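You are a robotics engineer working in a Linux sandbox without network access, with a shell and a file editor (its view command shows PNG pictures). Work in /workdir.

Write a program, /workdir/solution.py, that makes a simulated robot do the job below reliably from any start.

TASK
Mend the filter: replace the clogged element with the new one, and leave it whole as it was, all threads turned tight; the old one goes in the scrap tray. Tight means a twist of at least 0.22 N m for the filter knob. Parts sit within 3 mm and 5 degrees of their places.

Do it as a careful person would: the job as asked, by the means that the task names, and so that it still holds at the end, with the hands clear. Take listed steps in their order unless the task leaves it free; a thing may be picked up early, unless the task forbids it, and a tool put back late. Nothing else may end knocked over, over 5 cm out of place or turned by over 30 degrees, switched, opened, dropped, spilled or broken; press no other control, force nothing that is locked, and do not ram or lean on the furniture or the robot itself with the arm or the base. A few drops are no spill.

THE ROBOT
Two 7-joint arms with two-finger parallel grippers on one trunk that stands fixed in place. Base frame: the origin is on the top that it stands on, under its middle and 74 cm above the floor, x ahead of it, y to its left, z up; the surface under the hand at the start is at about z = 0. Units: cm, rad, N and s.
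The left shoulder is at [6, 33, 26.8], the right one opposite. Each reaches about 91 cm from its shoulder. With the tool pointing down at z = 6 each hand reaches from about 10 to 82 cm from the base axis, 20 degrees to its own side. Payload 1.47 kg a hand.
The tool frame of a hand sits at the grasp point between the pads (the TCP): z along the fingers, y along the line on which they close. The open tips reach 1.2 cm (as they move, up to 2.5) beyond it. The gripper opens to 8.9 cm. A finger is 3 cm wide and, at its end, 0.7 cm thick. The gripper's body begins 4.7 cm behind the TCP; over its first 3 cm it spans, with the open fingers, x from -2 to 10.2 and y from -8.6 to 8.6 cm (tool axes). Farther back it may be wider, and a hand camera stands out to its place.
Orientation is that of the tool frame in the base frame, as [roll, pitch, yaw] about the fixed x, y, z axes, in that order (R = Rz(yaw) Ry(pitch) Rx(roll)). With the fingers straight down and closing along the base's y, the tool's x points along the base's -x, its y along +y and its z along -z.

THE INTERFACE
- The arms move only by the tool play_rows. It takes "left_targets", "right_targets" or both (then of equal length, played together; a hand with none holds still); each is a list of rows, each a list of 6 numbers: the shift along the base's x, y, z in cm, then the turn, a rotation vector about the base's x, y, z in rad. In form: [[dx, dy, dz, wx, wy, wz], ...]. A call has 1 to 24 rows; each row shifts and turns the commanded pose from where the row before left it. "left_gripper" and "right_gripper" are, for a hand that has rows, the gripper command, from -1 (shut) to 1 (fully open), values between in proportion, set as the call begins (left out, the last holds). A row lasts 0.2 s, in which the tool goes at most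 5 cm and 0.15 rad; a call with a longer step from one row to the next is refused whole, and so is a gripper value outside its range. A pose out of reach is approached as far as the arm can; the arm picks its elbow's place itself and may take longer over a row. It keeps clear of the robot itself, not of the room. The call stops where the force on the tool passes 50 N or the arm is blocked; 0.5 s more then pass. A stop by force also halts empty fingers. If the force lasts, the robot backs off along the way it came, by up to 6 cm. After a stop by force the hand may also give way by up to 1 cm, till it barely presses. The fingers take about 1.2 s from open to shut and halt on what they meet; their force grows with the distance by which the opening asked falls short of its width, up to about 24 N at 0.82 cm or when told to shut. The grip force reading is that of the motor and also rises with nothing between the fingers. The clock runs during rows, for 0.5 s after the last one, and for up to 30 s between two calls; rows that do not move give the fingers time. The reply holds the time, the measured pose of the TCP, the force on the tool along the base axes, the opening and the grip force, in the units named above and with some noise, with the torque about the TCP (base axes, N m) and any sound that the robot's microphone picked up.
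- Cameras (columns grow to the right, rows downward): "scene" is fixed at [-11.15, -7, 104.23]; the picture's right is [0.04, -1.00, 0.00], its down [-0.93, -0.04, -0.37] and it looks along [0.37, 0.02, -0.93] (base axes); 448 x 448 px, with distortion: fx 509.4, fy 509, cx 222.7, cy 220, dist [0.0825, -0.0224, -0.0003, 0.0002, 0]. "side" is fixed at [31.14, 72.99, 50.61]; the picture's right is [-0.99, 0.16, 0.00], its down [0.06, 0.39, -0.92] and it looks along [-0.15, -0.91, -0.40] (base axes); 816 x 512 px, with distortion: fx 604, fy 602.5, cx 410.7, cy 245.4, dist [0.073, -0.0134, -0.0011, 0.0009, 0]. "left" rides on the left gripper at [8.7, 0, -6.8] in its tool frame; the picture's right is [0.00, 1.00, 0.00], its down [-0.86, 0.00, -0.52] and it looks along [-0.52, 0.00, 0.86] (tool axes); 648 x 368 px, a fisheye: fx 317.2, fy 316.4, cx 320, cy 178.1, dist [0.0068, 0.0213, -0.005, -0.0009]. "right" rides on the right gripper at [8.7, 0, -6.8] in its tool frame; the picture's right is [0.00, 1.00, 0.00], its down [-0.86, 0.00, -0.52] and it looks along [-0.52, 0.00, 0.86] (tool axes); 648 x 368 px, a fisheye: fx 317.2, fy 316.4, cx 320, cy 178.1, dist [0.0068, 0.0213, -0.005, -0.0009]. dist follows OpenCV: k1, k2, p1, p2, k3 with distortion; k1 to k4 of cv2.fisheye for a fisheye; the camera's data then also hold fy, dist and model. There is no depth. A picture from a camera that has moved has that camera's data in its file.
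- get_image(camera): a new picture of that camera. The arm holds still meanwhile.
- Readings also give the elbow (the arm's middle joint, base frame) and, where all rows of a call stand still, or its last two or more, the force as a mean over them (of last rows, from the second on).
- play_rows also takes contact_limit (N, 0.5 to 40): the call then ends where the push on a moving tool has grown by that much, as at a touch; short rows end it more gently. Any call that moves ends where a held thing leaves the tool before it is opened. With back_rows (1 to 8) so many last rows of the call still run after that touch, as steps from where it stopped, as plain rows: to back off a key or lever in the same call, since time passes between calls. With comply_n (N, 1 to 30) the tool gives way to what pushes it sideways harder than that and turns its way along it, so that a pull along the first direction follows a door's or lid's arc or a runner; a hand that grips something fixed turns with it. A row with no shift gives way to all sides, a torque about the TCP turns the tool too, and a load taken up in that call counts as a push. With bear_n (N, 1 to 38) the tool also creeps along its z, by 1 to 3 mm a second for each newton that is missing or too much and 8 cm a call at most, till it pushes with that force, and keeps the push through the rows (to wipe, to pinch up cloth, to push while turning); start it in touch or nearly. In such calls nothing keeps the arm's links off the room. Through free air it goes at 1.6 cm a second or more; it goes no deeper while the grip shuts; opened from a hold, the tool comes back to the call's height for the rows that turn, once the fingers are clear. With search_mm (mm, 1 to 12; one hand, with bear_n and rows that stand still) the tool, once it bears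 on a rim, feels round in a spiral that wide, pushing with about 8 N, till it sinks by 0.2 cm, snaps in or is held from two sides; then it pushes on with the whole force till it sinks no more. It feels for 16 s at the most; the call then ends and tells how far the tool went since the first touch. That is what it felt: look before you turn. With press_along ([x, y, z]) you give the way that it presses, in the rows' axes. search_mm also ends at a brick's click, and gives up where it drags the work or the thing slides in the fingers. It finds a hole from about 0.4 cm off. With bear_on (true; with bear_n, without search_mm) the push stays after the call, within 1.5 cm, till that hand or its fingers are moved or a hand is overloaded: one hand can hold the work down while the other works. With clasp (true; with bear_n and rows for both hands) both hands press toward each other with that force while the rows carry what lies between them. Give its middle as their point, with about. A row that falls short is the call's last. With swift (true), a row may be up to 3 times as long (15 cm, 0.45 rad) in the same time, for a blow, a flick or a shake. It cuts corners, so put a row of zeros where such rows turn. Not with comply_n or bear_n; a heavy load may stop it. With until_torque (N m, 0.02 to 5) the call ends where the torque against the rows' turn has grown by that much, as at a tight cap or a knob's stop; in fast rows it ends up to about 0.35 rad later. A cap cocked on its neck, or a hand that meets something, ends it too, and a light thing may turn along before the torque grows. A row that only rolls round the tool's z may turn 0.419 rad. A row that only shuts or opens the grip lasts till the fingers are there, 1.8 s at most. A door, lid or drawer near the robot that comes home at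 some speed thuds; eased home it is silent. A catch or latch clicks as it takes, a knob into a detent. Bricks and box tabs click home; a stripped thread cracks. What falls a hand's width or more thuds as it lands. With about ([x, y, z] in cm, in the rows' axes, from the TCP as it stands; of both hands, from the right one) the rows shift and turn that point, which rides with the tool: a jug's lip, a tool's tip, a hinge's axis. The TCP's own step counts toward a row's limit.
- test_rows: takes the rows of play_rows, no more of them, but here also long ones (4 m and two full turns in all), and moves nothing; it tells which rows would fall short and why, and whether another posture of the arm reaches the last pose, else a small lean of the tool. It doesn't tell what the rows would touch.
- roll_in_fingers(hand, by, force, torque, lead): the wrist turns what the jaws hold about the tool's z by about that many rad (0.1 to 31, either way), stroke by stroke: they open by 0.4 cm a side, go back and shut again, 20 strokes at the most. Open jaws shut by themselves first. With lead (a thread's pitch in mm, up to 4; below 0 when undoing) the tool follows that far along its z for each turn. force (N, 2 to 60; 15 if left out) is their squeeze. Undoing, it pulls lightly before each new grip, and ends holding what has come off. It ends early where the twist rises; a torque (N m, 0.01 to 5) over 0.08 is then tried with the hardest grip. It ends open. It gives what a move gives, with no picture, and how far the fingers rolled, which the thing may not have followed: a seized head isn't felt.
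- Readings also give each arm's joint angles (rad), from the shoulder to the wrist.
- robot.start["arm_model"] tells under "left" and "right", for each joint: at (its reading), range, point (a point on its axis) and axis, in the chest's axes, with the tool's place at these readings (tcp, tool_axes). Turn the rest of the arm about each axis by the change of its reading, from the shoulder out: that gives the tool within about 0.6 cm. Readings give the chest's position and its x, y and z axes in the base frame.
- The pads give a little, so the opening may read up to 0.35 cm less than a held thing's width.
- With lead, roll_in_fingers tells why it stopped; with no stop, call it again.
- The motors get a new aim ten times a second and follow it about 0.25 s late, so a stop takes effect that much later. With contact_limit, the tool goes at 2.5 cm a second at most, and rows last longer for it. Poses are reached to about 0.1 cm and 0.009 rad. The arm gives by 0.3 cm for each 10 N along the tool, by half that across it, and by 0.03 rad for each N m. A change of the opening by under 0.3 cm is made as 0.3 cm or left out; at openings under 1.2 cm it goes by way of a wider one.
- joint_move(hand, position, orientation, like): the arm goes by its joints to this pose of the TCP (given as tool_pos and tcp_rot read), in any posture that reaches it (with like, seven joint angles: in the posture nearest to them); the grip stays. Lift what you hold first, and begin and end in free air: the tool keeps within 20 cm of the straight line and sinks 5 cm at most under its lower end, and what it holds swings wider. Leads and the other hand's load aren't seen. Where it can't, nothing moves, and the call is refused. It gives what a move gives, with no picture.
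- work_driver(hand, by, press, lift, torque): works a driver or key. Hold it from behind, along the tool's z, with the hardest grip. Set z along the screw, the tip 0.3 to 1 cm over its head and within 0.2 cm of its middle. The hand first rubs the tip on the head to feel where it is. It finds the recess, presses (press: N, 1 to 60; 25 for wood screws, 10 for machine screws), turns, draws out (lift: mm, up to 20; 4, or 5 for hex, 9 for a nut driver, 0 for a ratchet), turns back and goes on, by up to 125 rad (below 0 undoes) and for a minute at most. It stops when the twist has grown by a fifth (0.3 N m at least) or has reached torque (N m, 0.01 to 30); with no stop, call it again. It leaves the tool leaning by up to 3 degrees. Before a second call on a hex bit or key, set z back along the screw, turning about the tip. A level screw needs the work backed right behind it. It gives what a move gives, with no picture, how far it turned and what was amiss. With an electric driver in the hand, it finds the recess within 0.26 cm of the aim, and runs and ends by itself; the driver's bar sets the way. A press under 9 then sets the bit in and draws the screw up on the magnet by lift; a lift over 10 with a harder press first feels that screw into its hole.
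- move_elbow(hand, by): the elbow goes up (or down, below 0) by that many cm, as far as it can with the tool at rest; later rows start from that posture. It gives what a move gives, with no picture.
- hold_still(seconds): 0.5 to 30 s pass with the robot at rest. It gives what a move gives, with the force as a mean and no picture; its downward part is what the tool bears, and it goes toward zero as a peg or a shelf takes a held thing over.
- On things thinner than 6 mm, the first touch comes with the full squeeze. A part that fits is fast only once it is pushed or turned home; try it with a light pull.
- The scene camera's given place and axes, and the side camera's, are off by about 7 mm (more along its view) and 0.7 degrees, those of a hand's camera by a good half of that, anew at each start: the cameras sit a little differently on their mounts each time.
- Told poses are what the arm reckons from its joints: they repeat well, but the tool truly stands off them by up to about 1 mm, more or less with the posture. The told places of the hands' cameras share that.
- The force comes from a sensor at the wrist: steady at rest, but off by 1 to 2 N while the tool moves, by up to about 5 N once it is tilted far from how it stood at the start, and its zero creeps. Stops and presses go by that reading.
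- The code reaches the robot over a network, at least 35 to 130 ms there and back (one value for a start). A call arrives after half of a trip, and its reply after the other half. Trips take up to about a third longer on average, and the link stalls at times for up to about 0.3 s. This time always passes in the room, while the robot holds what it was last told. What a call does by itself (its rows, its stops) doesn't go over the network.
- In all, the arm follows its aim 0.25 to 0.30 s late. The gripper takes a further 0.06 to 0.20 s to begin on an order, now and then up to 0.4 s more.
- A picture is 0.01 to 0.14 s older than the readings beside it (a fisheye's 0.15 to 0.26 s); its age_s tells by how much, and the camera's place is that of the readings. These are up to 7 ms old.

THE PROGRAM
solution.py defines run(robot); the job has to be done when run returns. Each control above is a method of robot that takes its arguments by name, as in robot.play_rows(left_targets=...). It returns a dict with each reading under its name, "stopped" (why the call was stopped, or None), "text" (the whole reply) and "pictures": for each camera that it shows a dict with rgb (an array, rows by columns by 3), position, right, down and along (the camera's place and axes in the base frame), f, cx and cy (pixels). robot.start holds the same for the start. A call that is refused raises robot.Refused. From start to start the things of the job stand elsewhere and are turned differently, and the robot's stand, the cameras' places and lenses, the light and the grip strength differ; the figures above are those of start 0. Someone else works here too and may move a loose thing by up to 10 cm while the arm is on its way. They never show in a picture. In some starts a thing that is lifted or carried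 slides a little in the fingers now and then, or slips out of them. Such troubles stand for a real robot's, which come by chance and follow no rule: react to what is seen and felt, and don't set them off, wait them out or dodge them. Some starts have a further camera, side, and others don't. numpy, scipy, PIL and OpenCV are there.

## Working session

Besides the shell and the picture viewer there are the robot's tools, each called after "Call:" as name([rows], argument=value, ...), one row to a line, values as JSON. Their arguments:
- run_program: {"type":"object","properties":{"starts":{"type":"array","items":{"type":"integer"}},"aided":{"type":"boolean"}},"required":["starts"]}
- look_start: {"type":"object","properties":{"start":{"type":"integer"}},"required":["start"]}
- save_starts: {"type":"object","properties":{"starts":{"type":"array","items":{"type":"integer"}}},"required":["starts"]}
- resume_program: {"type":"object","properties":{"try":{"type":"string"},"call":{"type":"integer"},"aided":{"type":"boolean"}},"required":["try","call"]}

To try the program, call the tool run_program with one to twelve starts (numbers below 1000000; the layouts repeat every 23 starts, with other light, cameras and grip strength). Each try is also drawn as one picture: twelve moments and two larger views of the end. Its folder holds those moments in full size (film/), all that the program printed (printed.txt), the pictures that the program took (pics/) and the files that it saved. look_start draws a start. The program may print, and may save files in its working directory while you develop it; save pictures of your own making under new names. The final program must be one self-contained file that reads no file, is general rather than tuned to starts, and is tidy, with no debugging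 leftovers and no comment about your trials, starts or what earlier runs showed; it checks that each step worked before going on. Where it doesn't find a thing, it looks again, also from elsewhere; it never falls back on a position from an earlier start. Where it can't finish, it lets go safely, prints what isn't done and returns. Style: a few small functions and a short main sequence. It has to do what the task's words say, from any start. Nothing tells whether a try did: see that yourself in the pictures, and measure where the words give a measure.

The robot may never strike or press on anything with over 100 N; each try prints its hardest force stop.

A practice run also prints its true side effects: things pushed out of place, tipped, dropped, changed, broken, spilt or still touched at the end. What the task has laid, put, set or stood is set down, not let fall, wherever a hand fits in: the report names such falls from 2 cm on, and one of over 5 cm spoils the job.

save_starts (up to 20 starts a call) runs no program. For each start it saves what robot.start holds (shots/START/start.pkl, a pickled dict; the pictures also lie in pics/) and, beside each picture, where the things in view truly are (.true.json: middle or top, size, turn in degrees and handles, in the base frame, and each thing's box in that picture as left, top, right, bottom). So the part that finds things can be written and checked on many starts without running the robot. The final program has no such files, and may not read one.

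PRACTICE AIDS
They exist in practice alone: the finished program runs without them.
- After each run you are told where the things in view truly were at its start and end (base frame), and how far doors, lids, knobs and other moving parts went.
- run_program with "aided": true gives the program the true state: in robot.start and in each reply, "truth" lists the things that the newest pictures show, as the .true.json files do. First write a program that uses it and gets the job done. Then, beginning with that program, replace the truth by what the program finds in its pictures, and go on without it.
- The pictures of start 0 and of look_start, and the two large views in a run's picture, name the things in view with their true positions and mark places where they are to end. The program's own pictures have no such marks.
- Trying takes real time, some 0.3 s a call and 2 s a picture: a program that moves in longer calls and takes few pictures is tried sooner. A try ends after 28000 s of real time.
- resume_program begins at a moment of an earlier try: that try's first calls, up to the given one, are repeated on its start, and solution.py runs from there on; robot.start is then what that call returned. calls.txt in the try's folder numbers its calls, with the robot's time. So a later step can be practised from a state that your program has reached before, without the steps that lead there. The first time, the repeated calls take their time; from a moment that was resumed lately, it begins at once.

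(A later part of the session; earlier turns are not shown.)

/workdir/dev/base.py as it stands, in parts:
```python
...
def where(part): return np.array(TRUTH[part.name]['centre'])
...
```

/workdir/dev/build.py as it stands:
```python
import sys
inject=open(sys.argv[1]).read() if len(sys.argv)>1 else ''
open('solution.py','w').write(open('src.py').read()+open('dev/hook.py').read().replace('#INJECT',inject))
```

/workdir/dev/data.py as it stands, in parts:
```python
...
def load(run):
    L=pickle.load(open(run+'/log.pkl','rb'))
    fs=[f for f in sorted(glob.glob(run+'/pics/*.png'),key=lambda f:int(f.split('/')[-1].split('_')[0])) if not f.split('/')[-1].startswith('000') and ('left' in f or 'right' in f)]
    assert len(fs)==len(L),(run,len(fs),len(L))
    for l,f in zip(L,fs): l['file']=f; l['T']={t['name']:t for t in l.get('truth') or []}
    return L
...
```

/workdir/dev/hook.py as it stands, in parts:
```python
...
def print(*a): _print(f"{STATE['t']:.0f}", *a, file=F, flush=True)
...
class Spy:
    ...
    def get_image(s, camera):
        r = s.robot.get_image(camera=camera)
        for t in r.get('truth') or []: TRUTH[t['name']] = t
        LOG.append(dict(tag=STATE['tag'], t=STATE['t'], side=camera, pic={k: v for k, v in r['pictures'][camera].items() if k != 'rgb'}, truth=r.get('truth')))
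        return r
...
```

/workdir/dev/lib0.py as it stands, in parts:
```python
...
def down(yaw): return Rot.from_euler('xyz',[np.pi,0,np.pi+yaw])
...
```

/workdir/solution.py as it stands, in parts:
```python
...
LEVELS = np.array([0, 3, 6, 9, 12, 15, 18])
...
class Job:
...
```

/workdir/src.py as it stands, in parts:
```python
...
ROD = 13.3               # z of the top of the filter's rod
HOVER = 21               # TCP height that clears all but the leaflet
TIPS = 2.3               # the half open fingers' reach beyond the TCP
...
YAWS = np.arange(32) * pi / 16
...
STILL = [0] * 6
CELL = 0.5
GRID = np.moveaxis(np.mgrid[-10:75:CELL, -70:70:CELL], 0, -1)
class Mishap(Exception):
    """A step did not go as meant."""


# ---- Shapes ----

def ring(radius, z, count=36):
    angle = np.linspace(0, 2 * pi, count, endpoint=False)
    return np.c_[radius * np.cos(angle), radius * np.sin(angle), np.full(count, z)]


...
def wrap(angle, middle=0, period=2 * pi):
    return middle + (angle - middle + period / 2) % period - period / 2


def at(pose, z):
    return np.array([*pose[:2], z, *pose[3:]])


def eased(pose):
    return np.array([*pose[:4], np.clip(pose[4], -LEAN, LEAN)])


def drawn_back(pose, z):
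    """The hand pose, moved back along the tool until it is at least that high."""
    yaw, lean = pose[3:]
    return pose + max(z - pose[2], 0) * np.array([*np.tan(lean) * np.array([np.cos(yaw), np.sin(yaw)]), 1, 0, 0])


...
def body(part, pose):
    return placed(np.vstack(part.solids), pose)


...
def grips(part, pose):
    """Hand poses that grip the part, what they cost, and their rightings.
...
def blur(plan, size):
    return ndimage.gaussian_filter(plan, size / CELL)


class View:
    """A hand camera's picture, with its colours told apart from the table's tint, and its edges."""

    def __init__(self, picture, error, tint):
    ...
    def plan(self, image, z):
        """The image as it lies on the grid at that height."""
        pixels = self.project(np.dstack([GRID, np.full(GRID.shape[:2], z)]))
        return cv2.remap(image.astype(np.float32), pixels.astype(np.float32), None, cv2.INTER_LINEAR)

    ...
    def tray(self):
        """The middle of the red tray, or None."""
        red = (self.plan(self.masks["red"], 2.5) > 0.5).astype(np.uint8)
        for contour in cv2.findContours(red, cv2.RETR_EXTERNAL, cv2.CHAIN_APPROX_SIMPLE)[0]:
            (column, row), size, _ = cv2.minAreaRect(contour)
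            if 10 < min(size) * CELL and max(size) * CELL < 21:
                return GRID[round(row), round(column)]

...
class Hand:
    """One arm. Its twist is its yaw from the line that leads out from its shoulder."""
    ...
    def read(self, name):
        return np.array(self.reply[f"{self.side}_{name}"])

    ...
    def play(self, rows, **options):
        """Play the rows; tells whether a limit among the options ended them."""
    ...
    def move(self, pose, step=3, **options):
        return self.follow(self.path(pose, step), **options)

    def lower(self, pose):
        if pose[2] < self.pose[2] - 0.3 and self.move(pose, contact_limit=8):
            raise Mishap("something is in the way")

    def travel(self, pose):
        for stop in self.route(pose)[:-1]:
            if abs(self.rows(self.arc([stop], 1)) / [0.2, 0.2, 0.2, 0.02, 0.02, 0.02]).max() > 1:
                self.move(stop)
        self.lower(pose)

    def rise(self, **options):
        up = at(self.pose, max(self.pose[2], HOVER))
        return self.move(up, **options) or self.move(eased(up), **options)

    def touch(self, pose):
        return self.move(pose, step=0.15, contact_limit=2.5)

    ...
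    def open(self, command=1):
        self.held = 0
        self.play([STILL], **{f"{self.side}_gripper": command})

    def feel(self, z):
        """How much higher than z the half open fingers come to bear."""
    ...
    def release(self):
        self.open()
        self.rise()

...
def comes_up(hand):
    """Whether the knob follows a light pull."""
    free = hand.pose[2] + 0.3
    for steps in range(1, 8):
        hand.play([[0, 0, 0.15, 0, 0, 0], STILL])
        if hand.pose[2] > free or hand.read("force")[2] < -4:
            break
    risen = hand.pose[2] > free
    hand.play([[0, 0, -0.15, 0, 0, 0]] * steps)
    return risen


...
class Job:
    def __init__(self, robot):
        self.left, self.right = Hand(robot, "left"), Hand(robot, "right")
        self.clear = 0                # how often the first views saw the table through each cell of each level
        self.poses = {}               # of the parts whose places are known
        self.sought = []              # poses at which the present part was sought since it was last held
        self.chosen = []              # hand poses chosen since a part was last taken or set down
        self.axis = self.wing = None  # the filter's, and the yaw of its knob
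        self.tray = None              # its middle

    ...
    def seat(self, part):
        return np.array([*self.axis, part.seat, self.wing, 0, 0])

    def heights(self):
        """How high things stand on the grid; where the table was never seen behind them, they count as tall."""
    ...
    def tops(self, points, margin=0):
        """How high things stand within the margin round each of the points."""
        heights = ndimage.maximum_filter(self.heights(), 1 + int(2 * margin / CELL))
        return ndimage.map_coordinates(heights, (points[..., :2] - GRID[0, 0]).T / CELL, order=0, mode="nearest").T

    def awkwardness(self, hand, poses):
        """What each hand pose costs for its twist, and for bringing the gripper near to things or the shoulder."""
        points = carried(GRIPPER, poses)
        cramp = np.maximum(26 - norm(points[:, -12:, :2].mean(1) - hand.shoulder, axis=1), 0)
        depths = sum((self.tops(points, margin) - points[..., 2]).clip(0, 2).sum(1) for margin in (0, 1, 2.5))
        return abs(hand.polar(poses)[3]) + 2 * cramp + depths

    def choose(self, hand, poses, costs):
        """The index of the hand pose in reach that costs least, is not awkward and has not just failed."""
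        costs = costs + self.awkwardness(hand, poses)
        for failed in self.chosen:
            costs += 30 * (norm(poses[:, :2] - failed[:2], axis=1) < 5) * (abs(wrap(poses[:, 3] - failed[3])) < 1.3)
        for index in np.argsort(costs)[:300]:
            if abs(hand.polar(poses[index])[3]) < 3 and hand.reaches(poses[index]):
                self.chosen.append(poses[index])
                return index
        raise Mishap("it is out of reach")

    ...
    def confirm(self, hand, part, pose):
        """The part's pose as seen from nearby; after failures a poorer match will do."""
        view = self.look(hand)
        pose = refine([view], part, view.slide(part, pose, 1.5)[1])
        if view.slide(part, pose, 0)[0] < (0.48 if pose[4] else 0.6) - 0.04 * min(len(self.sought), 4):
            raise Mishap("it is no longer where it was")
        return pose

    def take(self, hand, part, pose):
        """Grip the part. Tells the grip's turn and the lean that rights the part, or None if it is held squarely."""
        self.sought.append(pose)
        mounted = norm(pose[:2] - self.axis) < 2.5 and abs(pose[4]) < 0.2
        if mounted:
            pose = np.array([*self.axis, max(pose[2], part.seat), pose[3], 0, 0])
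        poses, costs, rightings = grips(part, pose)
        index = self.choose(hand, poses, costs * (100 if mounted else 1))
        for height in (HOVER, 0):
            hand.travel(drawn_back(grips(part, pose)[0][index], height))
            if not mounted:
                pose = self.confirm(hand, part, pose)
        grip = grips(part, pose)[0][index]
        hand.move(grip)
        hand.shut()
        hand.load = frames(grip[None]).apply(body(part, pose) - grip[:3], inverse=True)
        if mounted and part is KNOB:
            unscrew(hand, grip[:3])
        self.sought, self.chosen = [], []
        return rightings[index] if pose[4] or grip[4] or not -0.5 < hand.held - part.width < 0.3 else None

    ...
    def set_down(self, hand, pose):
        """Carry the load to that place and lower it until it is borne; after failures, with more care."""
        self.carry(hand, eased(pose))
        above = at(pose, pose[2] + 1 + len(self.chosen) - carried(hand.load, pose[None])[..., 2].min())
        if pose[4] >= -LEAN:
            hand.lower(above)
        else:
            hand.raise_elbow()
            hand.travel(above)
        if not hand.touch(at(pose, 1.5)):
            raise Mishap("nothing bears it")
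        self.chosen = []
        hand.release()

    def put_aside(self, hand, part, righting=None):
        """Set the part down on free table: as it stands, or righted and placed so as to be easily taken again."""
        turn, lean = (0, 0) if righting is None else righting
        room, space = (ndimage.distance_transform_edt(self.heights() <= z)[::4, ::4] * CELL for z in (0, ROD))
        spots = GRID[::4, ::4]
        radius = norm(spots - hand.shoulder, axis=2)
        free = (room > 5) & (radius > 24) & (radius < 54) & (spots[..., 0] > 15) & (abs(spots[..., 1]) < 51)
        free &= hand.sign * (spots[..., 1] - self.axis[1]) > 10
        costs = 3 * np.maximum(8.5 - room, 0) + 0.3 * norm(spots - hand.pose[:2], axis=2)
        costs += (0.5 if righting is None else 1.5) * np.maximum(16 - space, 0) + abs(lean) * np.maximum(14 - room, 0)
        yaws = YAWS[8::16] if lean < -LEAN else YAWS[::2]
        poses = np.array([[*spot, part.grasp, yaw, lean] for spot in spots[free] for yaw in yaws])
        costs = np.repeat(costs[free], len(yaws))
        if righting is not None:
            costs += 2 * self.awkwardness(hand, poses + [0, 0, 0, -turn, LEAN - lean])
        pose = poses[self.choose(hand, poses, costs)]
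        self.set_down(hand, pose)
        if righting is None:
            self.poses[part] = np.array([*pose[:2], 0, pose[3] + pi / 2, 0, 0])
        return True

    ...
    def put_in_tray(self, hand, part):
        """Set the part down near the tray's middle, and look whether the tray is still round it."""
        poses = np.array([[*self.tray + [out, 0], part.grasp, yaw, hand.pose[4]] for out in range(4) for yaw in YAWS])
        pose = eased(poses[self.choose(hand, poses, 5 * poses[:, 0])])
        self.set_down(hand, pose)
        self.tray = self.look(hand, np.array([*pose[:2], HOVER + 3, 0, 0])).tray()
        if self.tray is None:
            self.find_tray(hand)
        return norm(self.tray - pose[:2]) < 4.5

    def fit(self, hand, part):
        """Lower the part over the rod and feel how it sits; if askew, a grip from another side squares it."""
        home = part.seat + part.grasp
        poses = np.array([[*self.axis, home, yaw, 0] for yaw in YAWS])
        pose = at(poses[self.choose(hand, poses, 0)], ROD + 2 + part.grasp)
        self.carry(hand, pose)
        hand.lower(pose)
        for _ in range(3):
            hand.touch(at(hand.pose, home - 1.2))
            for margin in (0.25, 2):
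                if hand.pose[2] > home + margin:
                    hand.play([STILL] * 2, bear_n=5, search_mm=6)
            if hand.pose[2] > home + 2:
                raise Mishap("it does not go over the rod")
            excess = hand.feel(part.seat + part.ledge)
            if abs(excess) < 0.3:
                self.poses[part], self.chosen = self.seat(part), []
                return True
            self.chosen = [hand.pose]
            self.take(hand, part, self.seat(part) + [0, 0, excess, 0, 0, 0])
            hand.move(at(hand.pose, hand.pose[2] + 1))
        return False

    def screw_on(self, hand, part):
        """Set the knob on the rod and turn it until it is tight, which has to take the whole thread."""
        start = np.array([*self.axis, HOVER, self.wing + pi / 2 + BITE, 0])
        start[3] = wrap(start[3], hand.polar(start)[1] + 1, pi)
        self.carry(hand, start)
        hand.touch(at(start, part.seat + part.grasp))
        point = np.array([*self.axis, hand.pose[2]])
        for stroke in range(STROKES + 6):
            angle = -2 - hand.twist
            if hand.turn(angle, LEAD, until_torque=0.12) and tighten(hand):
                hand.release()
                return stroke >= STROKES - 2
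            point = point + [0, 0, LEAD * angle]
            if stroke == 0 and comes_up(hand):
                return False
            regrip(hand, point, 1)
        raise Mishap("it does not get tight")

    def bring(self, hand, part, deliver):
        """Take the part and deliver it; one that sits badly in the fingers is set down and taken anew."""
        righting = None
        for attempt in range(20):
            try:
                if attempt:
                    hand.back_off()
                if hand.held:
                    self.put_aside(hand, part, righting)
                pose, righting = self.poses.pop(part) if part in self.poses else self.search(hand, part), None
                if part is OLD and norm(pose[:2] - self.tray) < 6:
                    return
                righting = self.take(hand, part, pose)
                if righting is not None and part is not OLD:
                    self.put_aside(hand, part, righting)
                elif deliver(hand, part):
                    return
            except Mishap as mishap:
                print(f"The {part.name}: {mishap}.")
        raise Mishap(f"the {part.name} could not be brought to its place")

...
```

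```bash
cd /workdir; grep -n "slipped" runs/030_start66/log.txt | head; awk 'NR>30' runs/030_start66/log.txt | cut -c1-210 | head -120; ls runs/030_start66
```

```text
75:622 The plate: it slipped out of the fingers.
323 take knob True held 1.27 at [25.94 49.96  3.85  0.59 -0.01] 
323 choose [26.   50.    3.8   0.79  0.  ] twist 0.08 of 2304 tests 1 
329 touch True z 3.84 to 1.50 
333 choose [27.34  0.07 13.65  5.3   0.  ] twist 0.02 of 96 tests 2 
345 take hood True held 3.51 at [27.38  0.09 13.66 -0.98 -0.01] 
345 choose [34.   18.   10.25  5.11  0.  ] twist -0.69 of 2080 tests 1 
351 carry z [26 26 26 26 26 23 20 17 17 15 12 12]
357 touch True z 10.27 to 1.50 
361 choose [27.34  0.07 11.8   5.3   0.  ] twist 0.02 of 96 tests 2 
370 take plate True held 2.16 at [27.34  0.09 11.76 -0.98 -0.  ] 
370 choose [34.   38.    2.9   0.39  0.  ] twist 0.22 of 1376 tests 1 
374 carry z [18 18 18 21 21 21 21 21 21 21 21 21 21 21 21 21 21 21 21 21 21 21 21 18 15]
388 touch True z 2.87 to 1.50 
417 find_tray [ 31.  -32.5] [30.8, -33.0, 1.8] 
435 calibrate old element [27.28  0.07  0.01] error [0.25 0.09 0.15] [ 0.09 -0.06 -0.04] truth [27.3, 0.0, 6.2] yaw -90.0 tilt 0 
435 choose [27.34  0.07  8.8   0.98  0.  ] twist -0.01 of 96 tests 8 
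447 take old element True held 5.59 at [27.35  0.07  8.79  0.98  0.  ] 
447 choose [ 31.   -32.5    5.4    6.09   0.  ] twist -0.22 of 128 tests 1 
452 carry z [21 21 21 21 21 21 21 21 21 21 21 21 21 21 21 21 21 21 21 21 18 15]
464 touch True z 5.76 to 1.50 
469 put_in_tray old element True [ 30.96 -32.51  23.97  -0.    -0.  ] truth [31.0, -32.5, 3.2] yaw -154.0 tilt 0 tray [30.8, -33.0, 1.8] 
491 search new element [27.56 28.25  0.    0.    0.    0.  ] mid [27.56 28.25  2.75] truth [27.5, 28.2, 2.8] yaw -5.0 tilt 0 cpu 2.2
491 choose [27.56 28.25  5.4   5.11  0.  ] twist -0.96 of 96 tests 8 
498 confirm new element [27.57 28.05  0.    0.    0.    0.  ] shift [ 0.01 -0.2   0.  ] truth [27.5, 28.2, 2.8] yaw -5.0 tilt 0 
506 confirm new element [27.52 28.26  0.    0.    0.    0.  ] shift [-0.05  0.21  0.  ] truth [27.5, 28.2, 2.8] yaw -5.0 tilt 0 
509 take new element True held 5.59 at [27.59 28.26  5.39 -1.18 -0.01] 
509 choose [27.34  0.07  8.8   5.3   0.  ] twist 0.01 of 32 tests 1 
514 carry z [16 16 16 16 16 16 16 16 16 16 16 16 16 16 18 21 21 21 21]
537 touch True z 8.81 to 7.60 
544 touch True z 11.27 to 10.20 
549 feel 8.9 excess 0.07 
549 fit new element True 
549 choose [34.   38.    2.9   6.68  0.  ] twist 0.22 of 96 tests 2 
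552 confirm plate [33.98 38.08  0.    1.96  0.    0.  ] shift [-0.02  0.08  0.  ] truth [34.0, 38.0, 0.8] yaw -11.0 tilt 0 
561 The plate: it is no longer where it was.
562    >> ['left hand out of reach, approached as far as the arm can: row 1']
585 search plate [42.68 40.31  0.    0.    0.    0.  ] mid [42.68 40.31  0.8 ] truth [42.7, 40.1, 0.8] yaw -9.0 tilt 0 cpu 10.5
585 choose [42.68 40.31  2.9   3.14  0.  ] twist 2.94 of 96 tests 7 
599 confirm plate [42.79 39.97  0.    0.    0.    0.  ] shift [ 0.11 -0.34  0.  ] truth [42.7, 40.1, 0.8] yaw -9.0 tilt 0 
608 confirm plate [42.59 40.22  0.    0.    0.    0.  ] shift [-0.2   0.26  0.  ] truth [42.7, 40.1, 0.8] yaw -9.0 tilt 0 
611 take plate True held 2.16 at [42.59 40.11  2.87 -3.14 -0.  ] 
611 choose [27.34  0.07 11.8   5.3   0.  ] twist 0.01 of 32 tests 1 
617 carry z [15 18 21 21 21 21 21 21 21 21 21 21 21 21 21 21 21 21 21 21 21 21 21 21 21 21 21 21 21 21 21 18 18]
622    >> ['heard: thud', 'stopped in row 24 (left hand): the held thing left the tool; the commanded pose is now the measured one']
622 The plate: it slipped out of the fingers.
623    >> ['left hand out of reach, approached as far as the arm can: row 1']
646 search plate [32.02  8.84  1.6   0.    3.14  0.  ] mid [32.02  8.84  0.8 ] truth [32.0, 8.8, 0.8] yaw -10.0 tilt 180 cpu 9.5
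646 choose [32.02  8.84  2.9   1.37 -0.5 ] twist 2.12 of 96 tests 8 
660 confirm plate [31.91  9.03  1.6   0.    3.14  0.  ] shift [-0.12  0.2   0.  ] truth [32.0, 8.8, 0.8] yaw -10.0 tilt 180 
669 The plate: something is in the way.
670    >> ['left hand out of reach, approached as far as the arm can: row 1']
693 search plate [27.42  0.01  8.9   0.    0.    0.  ] mid [27.42  0.01  9.7 ] truth [32.0, 8.8, 0.8] yaw -10.0 tilt 180 cpu 10.6
693 choose [27.34  0.07 11.8   0.39  0.  ] twist 1.39 of 96 tests 7 
716 The plate: the fingers missed it.
717    >> ['left hand out of reach, approached as far as the arm can: row 1']
739 search plate [32.01  8.9   1.6   0.    3.14  0.  ] mid [32.01  8.9   0.8 ] truth [32.0, 8.8, 0.8] yaw -10.0 tilt 180 cpu 10.5
739 choose [32.01  8.9   2.9   4.71 -0.5 ] twist -0.82 of 96 tests 7 
754 confirm plate [32.    8.66  1.6   0.    3.14  0.  ] shift [-0.01 -0.24  0.  ] truth [32.0, 8.8, 0.8] yaw -10.0 tilt 180 
764 The plate: something is in the way.
766    >> ['left hand out of reach, approached as far as the arm can: row 1']
790 search plate [31.97  8.85  1.6   0.    3.14  0.  ] mid [31.97  8.85  0.8 ] truth [32.0, 8.8, 0.8] yaw -10.0 tilt 180 cpu 10.0
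790 choose [31.97  8.85  2.9   1.37 -0.5 ] twist 2.12 of 96 tests 7 
805 confirm plate [31.94  8.89  1.6   0.    3.14  0.  ] shift [-0.02  0.04  0.  ] truth [32.0, 8.8, 0.8] yaw -10.0 tilt 180 
814 The plate: something is in the way.
815    >> ['left hand out of reach, approached as far as the arm can: row 1']
838 search plate [27.39 -0.01  8.9   0.    0.    0.  ] mid [27.39 -0.01  9.7 ] truth [32.0, 8.8, 0.8] yaw -10.0 tilt 180 cpu 10.4
838 choose [27.34  0.07 11.8   3.53  0.  ] twist -1.75 of 96 tests 7 
864 The plate: the fingers missed it.
866    >> ['left hand out of reach, approached as far as the arm can: row 1']
891 search plate [27.46  0.06  8.9   0.    0.    0.  ] mid [27.46  0.06  9.7 ] truth [32.0, 8.8, 0.8] yaw -10.0 tilt 180 cpu 11.1
891 choose [27.34  0.07 11.8   1.77  0.  ] twist 2.76 of 96 tests 7 
913 The plate: the fingers missed it.
914    >> ['left hand out of reach, approached as far as the arm can: row 1']
938 search plate [31.98  8.83  1.6   0.    3.14  0.  ] mid [31.98  8.83  0.8 ] truth [32.0, 8.8, 0.8] yaw -10.0 tilt 180 cpu 9.9
938 choose [31.98  8.83  2.9   4.52 -0.5 ] twist -1.02 of 96 tests 7 
955 confirm plate [32.09  8.67  1.6   0.    3.14  0.  ] shift [ 0.1  -0.16  0.  ] truth [32.0, 8.8, 0.8] yaw -10.0 tilt 180 
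964 The plate: something is in the way.
966    >> ['left hand out of reach, approached as far as the arm can: row 1']
990 search plate [27.47  0.01  8.9   0.    0.    0.  ] mid [27.47  0.01  9.7 ] truth [32.0, 8.8, 0.8] yaw -10.0 tilt 180 cpu 11.1
990 choose [27.34  0.07 11.8   5.3   0.  ] twist 0.01 of 96 tests 7 
1013 The plate: the fingers missed it.
1014    >> ['left hand out of reach, approached as far as the arm can: row 1']
1036 search plate [32.07  8.98  1.6   0.    3.14  0.  ] mid [32.07  8.98  0.8 ] truth [32.0, 8.8, 0.8] yaw -10.0 tilt 180 cpu 10.8
1036 choose [32.07  8.98  2.9   3.14  0.  ] twist -2.40 of 96 tests 7 
1055 confirm plate [31.98  8.68  1.6   0.    3.14  0.  ] shift [-0.09 -0.3   0.  ] truth [32.0, 8.8, 0.8] yaw -10.0 tilt 180 
1062 The plate: something is in the way.
1064    >> ['left hand out of reach, approached as far as the arm can: row 1']
1091 search plate [ 7.25 67.53  2.9   4.71  2.38  0.  ] mid [ 7.25 67.43  2.79] truth [32.0, 8.8, 0.8] yaw -10.0 tilt 180 cpu 10.2
1091 choose [ 7.25 67.43  4.09  5.49  0.5 ] twist -2.33 of 96 tests 7 
1106 The plate: it is no longer where it was.
1107    >> ['left hand out of reach, approached as far as the arm can: row 1']
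1132 search plate [  8.63 -25.55   2.65   1.36   2.44   0.  ] mid [  8.65 -25.46   2.53] truth [32.0, 8.8, 0.8] yaw -10.0 tilt 180 cpu 9.7
1132 The plate: it is out of reach.
1149    >> ['left hand out of reach, approached as far as the arm can: row 1']
1172 search plate [46.61 67.79  2.24  4.72  2.46  0.  ] mid [46.61 67.69  2.12] truth [32.0, 8.8, 0.8] yaw -10.0 tilt 180 cpu 9.2
1172 choose [46.61 67.69  3.42  9.43  0.5 ] twist 2.44 of 96 tests 103 
1186 The plate: it is no longer where it was.
1187    >> ['left hand out of reach, approached as far as the arm can: row 1']
1212 search plate [ 0.42 68.53  2.06  4.72  2.39  0.  ] mid [ 0.42 68.43  1.95] truth [32.0, 8.8, 0.8] yaw -10.0 tilt 180 cpu 8.6
1212 choose [ 0.42 68.43  3.25  6.09  0.5 ] twist -1.92 of 96 tests 12 
1225 The plate: it is no longer where it was.
1226    >> ['left hand out of reach, approached as far as the arm can: row 1']
1251 search plate [27.45  0.05  8.9   0.    0.    0.  ] mid [27.45  0.05  9.7 ] truth [32.0, 8.8, 0.8] yaw -10.0 tilt 180 cpu 9.4
1251 choose [27.34  0.07 11.8   0.39  0.  ] twist 1.39 of 96 tests 7 
1272 The plate: the fingers missed it.
1273    >> ['left hand out of reach, approached as far as the arm can: row 1']
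1297 search plate [33.03 70.41  1.94  5.67  2.46  0.  ] mid [33.11 70.36  1.82] truth [32.0, 8.8, 0.8] yaw -10.0 tilt 180 cpu 9.2
1297 choose [33.11 70.36  3.12  5.67  0.  ] twist -1.55 of 96 tests 7 
1310 The plate: it is no longer where it was.
1312    >> ['left hand out of reach, approached as far as the arm can: row 1']
1338 search plate [14.1  65.49  4.61  4.71  2.39  0.  ] mid [14.1  65.39  4.5 ] truth [32.0, 8.8, 0.8] yaw -10.0 tilt 180 cpu 8.5
1338 choose [14.1  65.39  5.8   4.71  0.  ] twist -2.90 of 96 tests 7 
1353 The plate: it is no longer where it was.
1355    >> ['left hand out of reach, approached as far as the arm can: row 1']
1379 search plate [16.12 70.39  2.21  4.7   2.3   0.  ] mid [16.11 70.27  2.11] truth [32.0, 8.8, 0.8] yaw -10.0 tilt 180 cpu 8.8
1379 choose [16.11 70.27  3.41  4.7   0.5 ] twist -2.89 of 96 tests 7 
1395 The plate: it is no longer where it was.
1397    >> ['left hand out of reach, approached as far as the arm can: row 1']
1423 search plate [32.06  8.89  1.6   0.    3.14  0.  ] mid [32.06  8.89  0.8 ] truth [32.0, 8.8, 0.8] yaw -10.0 tilt 180 cpu 10.6
1423 choose [32.06  8.89  2.9   1.37 -0.5 ] twist 2.12 of 96 tests 7 
calls.txt
film
film.png
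heights.npz
log.pkl
log.txt
pics
printed.txt
solution.py
```

```bash
cd /workdir; python - <<'E'
import pickle
L=pickle.load(open('runs/030_start66/log.pkl','rb'))
for i,l in enumerate(L):
    if 620<l['t']<780: print(i,l['t'],l['tag'],l['pic']['position'])
E
ls runs/030_start66/pics | grep png | sed -n 50,70p; ls runs/030_start66/film
```

```text
54 629.2 search plate [44.55 24.18 40.8 ]
55 631.4 search plate [50.75  8.06 40.72]
56 634.9 search plate [37.14 -9.55 40.7 ]
57 638.7 search plate [45.2  28.39 40.66]
58 642.1 search plate [48.66 44.13 40.84]
59 645.5 search plate [28.83 61.62 40.77]
60 660.1 confirm plate [30.93  3.37 31.2 ]
61 676.6 search plate [40.62 14.05 40.87]
62 678.7 search plate [46.76 -2.02 40.75]
63 682.1 search plate [ 27.92 -16.67  40.72]
64 686.1 search plate [36.05 21.37 40.73]
65 689.5 search plate [44.79 34.08 40.65]
66 693.0 search plate [28.05 56.65 40.84]
67 722.7 search plate [36.58  1.8  40.92]
68 724.9 search plate [ 42.66 -14.18  40.58]
69 728.5 search plate [ 20.89 -23.55  40.77]
70 732.5 search plate [28.92 14.42 40.86]
71 736.0 search plate [40.68 21.84 40.62]
72 739.4 search plate [29.21 47.66 40.76]
73 754.5 confirm plate [31.99 14.36 31.08]
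74 773.5 search plate [44.56 24.22 40.76]
75 775.8 search plate [50.62  8.18 40.81]
76 779.3 search plate [37.07 -9.64 40.76]
375_left.png
382_left.png
386_left.png
389_left.png
392_left.png
395_left.png
398_left.png
401_left.png
405_left.png
418_left.png
421_left.png
424_left.png
427_left.png
431_left.png
434_left.png
437_left.png
447_left.png
450_left.png
453_left.png
456_left.png
459_left.png
00_0s.png
01_57s.png
02_92s.png
03_147s.png
04_210s.png
05_343s.png
06_484s.png
07_713s.png
08_848s.png
09_1062s.png
10_1244s.png
11_1453s.png
```

```bash
cd /workdir; python - <<'E'
import glob
from PIL import Image
P=sorted(glob.glob('runs/030_start66/pics/*.png'))
P=[p for p in P if not p.split('/')[-1].startswith('000')]
print(len(P),P[60],P[73])
a,b=Image.open(P[60]),Image.open(P[73])
im=Image.new('RGB',(648*2,368)); im.paste(a,(0,0)); im.paste(b,(648,0)); im=im.resize((1944,552)); im.save('v/a.png')
E
```

```text
174 runs/030_start66/pics/437_left.png runs/030_start66/pics/494_left.png
```

View /workdir/v/a.png

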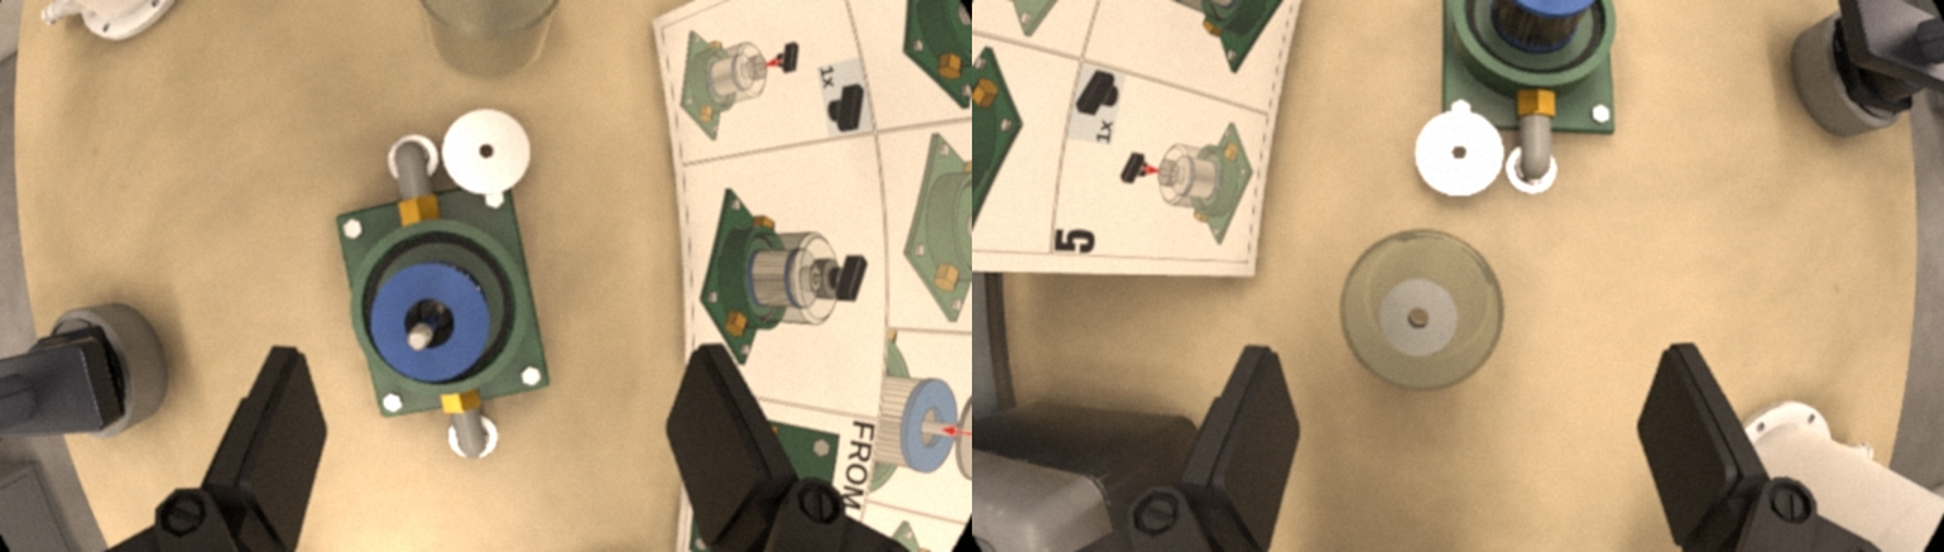

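```bash
cd /workdir; cp src.py dev/src_v8.py; python - <<'E'
s=open('src.py').read()
def rep(a,b):
    global s
    assert s.count(a)==1,(s.count(a),a)
    s=s.replace(a,b)
rep('''    """Whether the knob follows a light pull."""
    free = hand.pose[2] + 0.3
    for steps in range(1, 8):
        hand.play([[0, 0, 0.15, 0, 0, 0], STILL])
        if hand.pose[2] > free or hand.read("force")[2] < -4:
            break
    risen = hand.pose[2] > free
    hand.play([[0, 0, -0.15, 0, 0, 0]] * steps)
    return risen
''','''    """Whether the knob follows a light pull; if not, the pull is taken back."""
    free = hand.pose[2] + 0.3
    for steps in range(1, 8):
        hand.play([[0, 0, 0.15, 0, 0, 0], STILL])
        if hand.pose[2] > free:
            return True
        if hand.read("force")[2] < -4:
            break
    hand.play([[0, 0, -0.15, 0, 0, 0]] * steps)
    return False
''')
rep('''    """A step did not go as meant."""
''','''    """A step did not go as meant."""


class Blocked(Mishap):
    """The hand met something on its way down."""
''')
rep('raise Mishap("something is in the way")','raise Blocked("something is in the way")')
rep('''        self.chosen = []              # hand poses chosen since a part was last taken or set down
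''','''        self.tried = []               # hand poses chosen for the present part that have not worked
''')
rep('''is not awkward and has not just failed."""
        costs = costs + self.awkwardness(hand, poses)
        for failed in self.chosen:
            costs += 30 * (norm(poses[:, :2] - failed[:2], axis=1) < 5) * (abs(wrap(poses[:, 3] - failed[3])) < 1.3)
''','''is not awkward and is unlike those that failed."""
        costs = costs + self.awkwardness(hand, poses)
        for failed in self.tried:
            near = np.exp(-norm(poses[:, :2] - failed[:2], axis=1) / 4)
            costs += near * np.where(abs(wrap(poses[:, 3] - failed[3])) < 1.3, 45, 15)
''')
rep('self.chosen.append(poses[index])','self.tried.append(poses[index])')
rep('''        for height in (HOVER, 0):
            hand.travel(drawn_back(grips(part, pose)[0][index], height))
            if not mounted:
                pose = self.confirm(hand, part, pose)
        grip''','''        try:
            for height in (HOVER, 0):
                hand.travel(drawn_back(grips(part, pose)[0][index], height))
                pose = pose if mounted else self.confirm(hand, part, pose)
        except Blocked:
            if norm(pose[:2] - self.axis) > 3:
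                self.drag(hand, part, pose)
            raise
        grip''')
rep('''        self.sought, self.chosen = [], []
''','''        self.sought = []
        self.tried.pop()
''')
rep('''    def take(self, hand, part, pose):''','''    def drag(self, hand, part, pose):
        """Draw a part that the fingers cannot get round toward free table, with their tips on its top."""
        points = body(part, pose)
        middle = (points.min(0) + points.max(0))[:2] / 2
        ways = ring(5, 0, 16)
        stops = middle + ways[:, :2] * np.array([0.4, 0.7, 1])[:, None, None]
        way = ways[sample(self.room(0), stops).sum(0).argmax()]
        poses = np.array([[*middle, points[:, 2].max() + TIPS, yaw, 0] for yaw in YAWS])
        hand.rise()
        start = poses[self.choose(hand, poses, self.awkwardness(hand, poses + [*way, 0, 0]))]
        hand.open(-1)
        hand.travel(at(start, start[2] + 2))
        hand.touch(at(start, TIPS + 1))
        hand.move(hand.pose + [*way[:2], -0.1, 0, 0], contact_limit=10)
        hand.rise()
        self.sought, self.tried = [], []

    def take(self, hand, part, pose):''')
rep('''        heights = ndimage.maximum_filter(self.heights(), 1 + int(2 * margin / CELL))
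        return ndimage.map_coordinates(heights, (points[..., :2] - GRID[0, 0]).T / CELL, order=0, mode="nearest").T
''','''        return sample(ndimage.maximum_filter(self.heights(), 1 + int(2 * margin / CELL)), points)

    def room(self, z):
        """How far each cell of the grid is from what stands higher than z."""
        return ndimage.distance_transform_edt(self.heights() <= z) * CELL
''')
rep('''    return ndimage.gaussian_filter(plan, size / CELL)
''','''    return ndimage.gaussian_filter(plan, size / CELL)


def sample(plan, points):
    return ndimage.map_coordinates(plan, (points[..., :2] - GRID[0, 0]).T / CELL, order=0, mode="nearest").T
''')
rep('''        room, space = (ndimage.distance_transform_edt(self.heights() <= z)[::4, ::4] * CELL for z in (0, ROD))
        spots = GRID[::4, ::4]
''','''        spots, room, space = (plan[::4, ::4] for plan in (GRID, self.room(0), self.room(ROD)))
''')
rep('1 + len(self.chosen) -','1 + min(len(self.tried), 4) -')
rep('''        self.chosen = []
        hand.release()''','''        self.tried.pop()
        hand.release()''')
rep('''        pose = eased(poses[self.choose(hand, poses, 5 * poses[:, 0])])''','''        pose = eased(poses[self.choose(hand, poses, 0.5 * (poses[:, 0] - self.tray[0]) ** 2)])''')
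a=s.index('        for _ in range(3):\n            hand.touch(at(hand.pose, home - 1.2))'); b=s.index('    def screw_on')
s=s[:a]+'''        hand.touch(at(pose, home - 1.2))
        for margin in (0.25, 2):
            if hand.pose[2] > home + margin:
                hand.play([STILL] * 2, bear_n=5, search_mm=6)
        if hand.pose[2] > home + 2:
            raise Mishap("it does not go over the rod")
        excess = hand.feel(part.seat + part.ledge)
        if abs(excess) < 0.3:
            self.poses[part] = self.seat(part)
            return True
        self.take(hand, part, self.seat(part) + [0, 0, excess, 0, 0, 0])
        return False

'''+s[b:]
rep('and feel how it sits; if askew, a grip from another side squares it."""','and feel whether it is home; if not, take hold of it again."""')
rep('''        righting = None
        for attempt''','''        righting, self.tried = None, []
        for attempt''')
open('src.py','w').write(s)
E
grep -n chosen src.py; wc -l src.py; grep -n "622\.\|62[0-9]\.[0-9] " runs/030_start66/calls.txt | head; sed -n 1,5p runs/030_start66/calls.txt
```

```text
556:        self.tried = []               # hand poses chosen for the present part that have not worked
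861 src.py
365:365 622.3 s play_rows
366:366 623.2 s move_elbow
367:367 625.5 s play_rows
368:368 626.3 s play_rows
369:369 627.1 s play_rows
370:370 627.2 s test_rows
371:371 629.2 s play_rows
372:372 629.3 s get_image
373:373 629.4 s test_rows
1 5.4 s play_rows
2 6.3 s play_rows
3 6.3 s test_rows
4 11.8 s play_rows
5 12.6 s play_rows
```

```bash
cd /workdir; grep -n "calibrate\|put_aside\|choose" runs/030_start66/log.txt | sed -n 1,14p | cut -c1-200; cat > dev/resume_tail.py <<'E'


def _resumed(robot):
    job = Job(robot)
    L = pickle.load(open('/workdir/runs/RUN/log.pkl', 'rb'))
    for l in L:
        if 'cal' in l:
            h = job.left if l['side'] == 'left' else job.right
            h.error, h.tint = l['cal']
    H = np.load('/workdir/runs/RUN/heights.npz')['arr_0'][0].astype(float)
    job.clear = np.array([(H <= z) * 2 for z in LEVELS])
    SETUP
_run = _resumed
E
cat > dev/resume.py <<'E'
import sys,os
os.system('python dev/build.py')
open('solution.py','a').write(open('dev/resume_tail.py').read().replace('RUN',sys.argv[1]).replace('SETUP',sys.argv[2].replace(';','\n    ').replace('\n     ','\n    ')))
E
python dev/resume.py 030_start66 "job.axis, job.wing, job.tray = np.array([27.34, 0.07]), -0.98, np.array([31, -32.5]); job.poses = {KNOB: np.array([26, 50, 0, 2.36, 0, 0]), HOOD: np.array([34, 18, 0, 0, 0, 0.]), NEW: job.seat(NEW)}; job.left.back_off(); job.bring(job.left, PLATE, job.fit)"; tail -18 solution.py
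```

```text
1:49 calibrate knob [27.34  0.07  0.  ] error [-0.46  0.24  0.13] [-0.09 -0.02  0.  ] truth [27.3, 0.0, 14.0] yaw -90.0 tilt 0 
2:49 choose [27.34  0.07 16.3   4.71  0.  ] twist -0.57 of 96 tests 7 
16:203 choose [34.   18.    3.8   5.11  0.  ] twist -0.69 of 2304 tests 1 
20:230 choose [27.34  0.07 16.3   3.8   0.  ] twist -1.49 of 96 tests 8 
23:258 choose [26.   50.    3.8   0.79  0.  ] twist 0.08 of 2304 tests 1 
28:301 choose [25.83 50.1   3.8   6.86  0.  ] twist -0.13 of 96 tests 8 
32:323 choose [26.   50.    3.8   0.79  0.  ] twist 0.08 of 2304 tests 1 
34:333 choose [27.34  0.07 13.65  5.3   0.  ] twist 0.02 of 96 tests 2 
36:345 choose [34.   18.   10.25  5.11  0.  ] twist -0.69 of 2080 tests 1 
39:361 choose [27.34  0.07 11.8   5.3   0.  ] twist 0.02 of 96 tests 2 
41:370 choose [34.   38.    2.9   0.39  0.  ] twist 0.22 of 1376 tests 1 
45:435 calibrate old element [27.28  0.07  0.01] error [0.25 0.09 0.15] [ 0.09 -0.06 -0.04] truth [27.3, 0.0, 6.2] yaw -90.0 tilt 0 
46:435 choose [27.34  0.07  8.8   0.98  0.  ] twist -0.01 of 96 tests 8 
48:447 choose [ 31.   -32.5    5.4    6.09   0.  ] twist -0.22 of 128 tests 1 
        print('torques', np.array(STATE.get('T', [])[-8:]), len(STATE.get('T', [])) // 4); print('END', resource.getrusage(resource.RUSAGE_SELF).ru_maxrss // 1000, 'MB')
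        pickle.dump(LOG, open('log.pkl', 'wb')); np.savez_compressed('heights.npz', np.array(STATE.get('H', [])))


def _resumed(robot):
    job = Job(robot)
    L = pickle.load(open('/workdir/runs/030_start66/log.pkl', 'rb'))
    for l in L:
        if 'cal' in l:
            h = job.left if l['side'] == 'left' else job.right
            h.error, h.tint = l['cal']
    H = np.load('/workdir/runs/030_start66/heights.npz')['arr_0'][0].astype(float)
    job.clear = np.array([(H <= z) * 2 for z in LEVELS])
    job.axis, job.wing, job.tray = np.array([27.34, 0.07]), -0.98, np.array([31, -32.5])
    job.poses = {KNOB: np.array([26, 50, 0, 2.36, 0, 0]), HOOD: np.array([34, 18, 0, 0, 0, 0.]), NEW: job.seat(NEW)}
    job.left.back_off()
    job.bring(job.left, PLATE, job.fit)
_run = _resumed
```

Call:
resume_program(try="030_start66", call=365, aided=true)

```text
start 66: the program ran to its end; ended at 2116 s after 741 calls; force stops 0; side effects: none; picture: runs/035_start66/film.png
truly, at the start (base frame, cm): new element middle [27.5, 28.2, 2.8], turned -5.0 degrees; hold-down plate middle [27.3, 0.0, 9.7], turned -90.0 degrees; filter hood middle [27.3, 0.0, 7.9], turned -90.0 degrees; filter knob middle [27.3, 0.0, 14.0], turned -90.0 degrees; clogged element middle [27.3, 0.0, 6.2], turned -90.0 degrees; tray top [30.8, -33.0, 0.4], turned -90.0 degrees; leaflet middle [52.8, -5.5, 13.3], turned -97.0 degrees; scrap tray middle [30.8, -33.0, 1.8], turned -90.0 degrees
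truly, at the end (base frame, cm): new element middle [27.4, 0.0, 6.2], turned 7.0 degrees; hold-down plate middle [34.4, 8.3, 0.8], turned -19.0 degrees; filter hood middle [34.0, 18.0, 4.5], turned -101.0 degrees; filter knob middle [26.0, 50.0, 1.5], turned 45.0 degrees; clogged element middle [31.0, -32.5, 3.2], turned -154.0 degrees; tray top [30.8, -33.0, 0.4], turned -90.0 degrees; leaflet middle [52.8, -5.5, 13.3], turned -97.0 degrees; scrap tray middle [30.8, -33.0, 1.8], turned -90.0 degrees; tool box lid middle [60.2, 47.0, 16.7], turned to -0.0 degrees (shut 0.0, open 105.0)
truly, parts that move: tool box lid turns from 0 (shut) to 105 (open) degrees: -0 at the start, -0 to -0 on the way, -0 at the end
CRASH
```

```bash
cd /workdir; cut -c1-200 runs/035_start66/log.txt | head -70
```

```text
623    >> ['left hand out of reach, approached as far as the arm can: row 1']
645 search plate [32.11  8.85  1.6   0.    3.14  0.  ] mid [32.11  8.85  0.8 ] truth [32.0, 8.8, 0.8] yaw -10.0 tilt 180 cpu 10.9
645 choose [32.11  8.85  2.9   1.37 -0.5 ] twist 2.12 of 96 tests 7 
661 confirm plate [31.86  8.81  1.6   0.    3.14  0.  ] shift [-0.26 -0.04  0.  ] truth [32.0, 8.8, 0.8] yaw -10.0 tilt 180 
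673 choose [31.86  8.81  3.9   4.71  0.  ] twist -0.82 of 32 tests 1 
690 touch True z 4.04 to 3.30 
696 The plate: something is in the way.
697    >> ['left hand out of reach, approached as far as the arm can: row 1']
720 search plate [32.02  8.89  1.6   0.    3.14  0.  ] mid [32.02  8.89  0.8 ] truth [32.1, 8.7, 0.8] yaw -11.0 tilt 180 cpu 11.4
720 choose [32.02  8.89  2.9   1.37 -0.5 ] twist 2.12 of 96 tests 7 
736 confirm plate [32.01  8.79  1.6   0.    3.14  0.  ] shift [-0.01 -0.1   0.  ] truth [32.1, 8.7, 0.8] yaw -11.0 tilt 180 
748 choose [32.01  8.79  3.9   4.71  0.  ] twist -0.82 of 32 tests 1 
765 touch True z 4.04 to 3.30 
771 The plate: something is in the way.
772    >> ['left hand out of reach, approached as far as the arm can: row 1']
796 search plate [32.36  8.78  1.6   0.    3.14  0.  ] mid [32.36  8.78  0.8 ] truth [32.4, 8.7, 0.8] yaw -11.0 tilt 180 cpu 10.7
796 choose [32.36  8.78  2.9   1.18 -0.5 ] twist 1.92 of 96 tests 7 
812 confirm plate [32.24  8.86  1.6   0.    3.14  0.  ] shift [-0.12  0.09  0.  ] truth [32.4, 8.7, 0.8] yaw -11.0 tilt 180 
823 choose [32.24  8.86  3.9   4.71  0.  ] twist -0.83 of 32 tests 1 
840 touch True z 4.01 to 3.30 
845 The plate: something is in the way.
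847    >> ['left hand out of reach, approached as far as the arm can: row 1']
871 search plate [32.46  8.8   1.6   0.    3.14  0.  ] mid [32.46  8.8   0.8 ] truth [32.4, 8.6, 0.8] yaw -11.0 tilt 180 cpu 10.6
871 choose [32.46  8.8   2.9   1.18 -0.5 ] twist 1.92 of 96 tests 7 
886 confirm plate [32.26  8.72  1.6   0.    3.14  0.  ] shift [-0.2  -0.08  0.  ] truth [32.4, 8.6, 0.8] yaw -11.0 tilt 180 
896 choose [32.26  8.72  3.9   4.71  0.  ] twist -0.82 of 32 tests 1 
914 touch True z 4.05 to 3.30 
919 The plate: something is in the way.
921    >> ['left hand out of reach, approached as far as the arm can: row 1']
944 search plate [32.57  8.78  1.6   0.    3.14  0.  ] mid [32.57  8.78  0.8 ] truth [32.5, 8.6, 0.8] yaw -12.0 tilt 180 cpu 11.3
944 choose [32.57  8.78  2.9   1.18 -0.5 ] twist 1.92 of 96 tests 7 
959 confirm plate [32.42  8.67  1.6   0.    3.14  0.  ] shift [-0.15 -0.1   0.  ] truth [32.5, 8.6, 0.8] yaw -12.0 tilt 180 
970 choose [32.42  8.67  3.9   4.71  0.  ] twist -0.83 of 32 tests 1 
987 touch True z 4.04 to 3.30 
992 The plate: something is in the way.
994    >> ['left hand out of reach, approached as far as the arm can: row 1']
1018 search plate [32.59  8.74  1.6   0.    3.14  0.  ] mid [32.59  8.74  0.8 ] truth [32.6, 8.6, 0.8] yaw -13.0 tilt 180 cpu 10.1
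1018 choose [32.59  8.74  2.9   1.18 -0.5 ] twist 1.92 of 96 tests 7 
1033 confirm plate [32.43  8.82  1.6   0.    3.14  0.  ] shift [-0.17  0.08  0.  ] truth [32.6, 8.6, 0.8] yaw -13.0 tilt 180 
1044 choose [32.43  8.82  3.9   4.71  0.  ] twist -0.83 of 32 tests 1 
1061 touch True z 4.05 to 3.30 
1066 The plate: something is in the way.
1068    >> ['left hand out of reach, approached as far as the arm can: row 1']
1091 search plate [32.73  8.73  1.6   0.    3.14  0.  ] mid [32.73  8.73  0.8 ] truth [32.7, 8.6, 0.8] yaw -14.0 tilt 180 cpu 11.1
1091 choose [32.73  8.73  2.9   1.18 -0.5 ] twist 1.92 of 96 tests 7 
1107 confirm plate [32.5   8.7   1.6   0.    3.14  0.  ] shift [-0.23 -0.03  0.  ] truth [32.7, 8.6, 0.8] yaw -14.0 tilt 180 
1118 choose [32.5   8.7   3.9   4.71  0.  ] twist -0.83 of 32 tests 1 
1136 touch True z 4.04 to 3.30 
1141 The plate: something is in the way.
1142    >> ['left hand out of reach, approached as far as the arm can: row 1']
1165 search plate [32.75  8.68  1.6   0.    3.14  0.  ] mid [32.75  8.68  0.8 ] truth [32.7, 8.6, 0.8] yaw -15.0 tilt 180 cpu 10.5
1165 choose [32.75  8.68  2.9   1.18 -0.5 ] twist 1.92 of 96 tests 7 
1180 confirm plate [32.7   8.64  1.6   0.    3.14  0.  ] shift [-0.05 -0.05  0.  ] truth [32.7, 8.6, 0.8] yaw -15.0 tilt 180 
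1191 choose [32.7   8.64  3.9   4.71  0.  ] twist -0.83 of 32 tests 1 
1208 touch True z 4.02 to 3.30 
1214 The plate: something is in the way.
1215    >> ['left hand out of reach, approached as far as the arm can: row 1']
1239 search plate [32.2   8.49  0.    0.    0.    0.  ] mid [32.2   8.49  0.8 ] truth [32.8, 8.5, 0.8] yaw -15.0 tilt 180 cpu 11.3
1239 choose [32.2   8.49  2.9   4.71  0.  ] twist -0.82 of 96 tests 7 
1257 confirm plate [33.07  8.93  0.    0.    0.    0.  ] shift [0.87 0.44 0.  ] truth [32.8, 8.5, 0.8] yaw -15.0 tilt 180 
1269 choose [33.07  8.93  3.9   4.71  0.  ] twist -0.84 of 32 tests 1 
1282 touch True z 4.04 to 3.30 
1287 The plate: something is in the way.
1288    >> ['left hand out of reach, approached as far as the arm can: row 1']
1312 search plate [33.03  8.54  1.6   0.    3.14  0.  ] mid [33.03  8.54  0.8 ] truth [33.0, 8.5, 0.8] yaw -16.0 tilt 180 cpu 11.4
1312 choose [33.03  8.54  2.9   0.98 -0.5 ] twist 1.72 of 96 tests 7 
1328 confirm plate [32.91  8.63  1.6   0.    3.14  0.  ] shift [-0.12  0.09  0.  ] truth [33.0, 8.5, 0.8] yaw -16.0 tilt 180 
1340 choose [32.91  8.63  3.9   4.52  0.  ] twist -1.03 of 32 tests 1 
1357 touch True z 4.03 to 3.30 
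1362 The plate: something is in the way.
```

```bash
cd /workdir; awk '$2>660 && $2<698' runs/035_start66/calls.txt | tr '\n' ';'
```

```text
389 660.9 s play_rows;390 660.9 s get_image;391 662.4 s play_rows;392 670.0 s play_rows;393 671.8 s play_rows;394 672.6 s play_rows;395 672.7 s test_rows;396 674.7 s play_rows;397 680.2 s play_rows;398 686.8 s play_rows;399 690.5 s play_rows;400 693.1 s play_rows;401 694.9 s play_rows;402 695.7 s play_rows;403 697.4 s move_elbow;
```

```bash
cd /workdir; cp src.py solution.py; cat >> solution.py <<'E'


def run(robot):
    h = Hand(robot, "left")
    np.set_printoptions(suppress=True)
    def show(tag):
        r = robot.get_image(camera="left")
        print(tag, h.pose.round(2), h.read("force"), h.reply["stopped"], [(t["centre"], t["tilt"]) for t in r.get("truth") or [] if "plate" in t["name"]])
    show("touch")
    h.play([STILL] * 2, bear_n=5); show("bear")
    for _ in range(3):
        h.play([[0.4, 0.05, 0, 0, 0, 0]] * 4, bear_n=5, contact_limit=12); show("drag")
    h.rise(); show("up")
E
```

```text
(no output)
```

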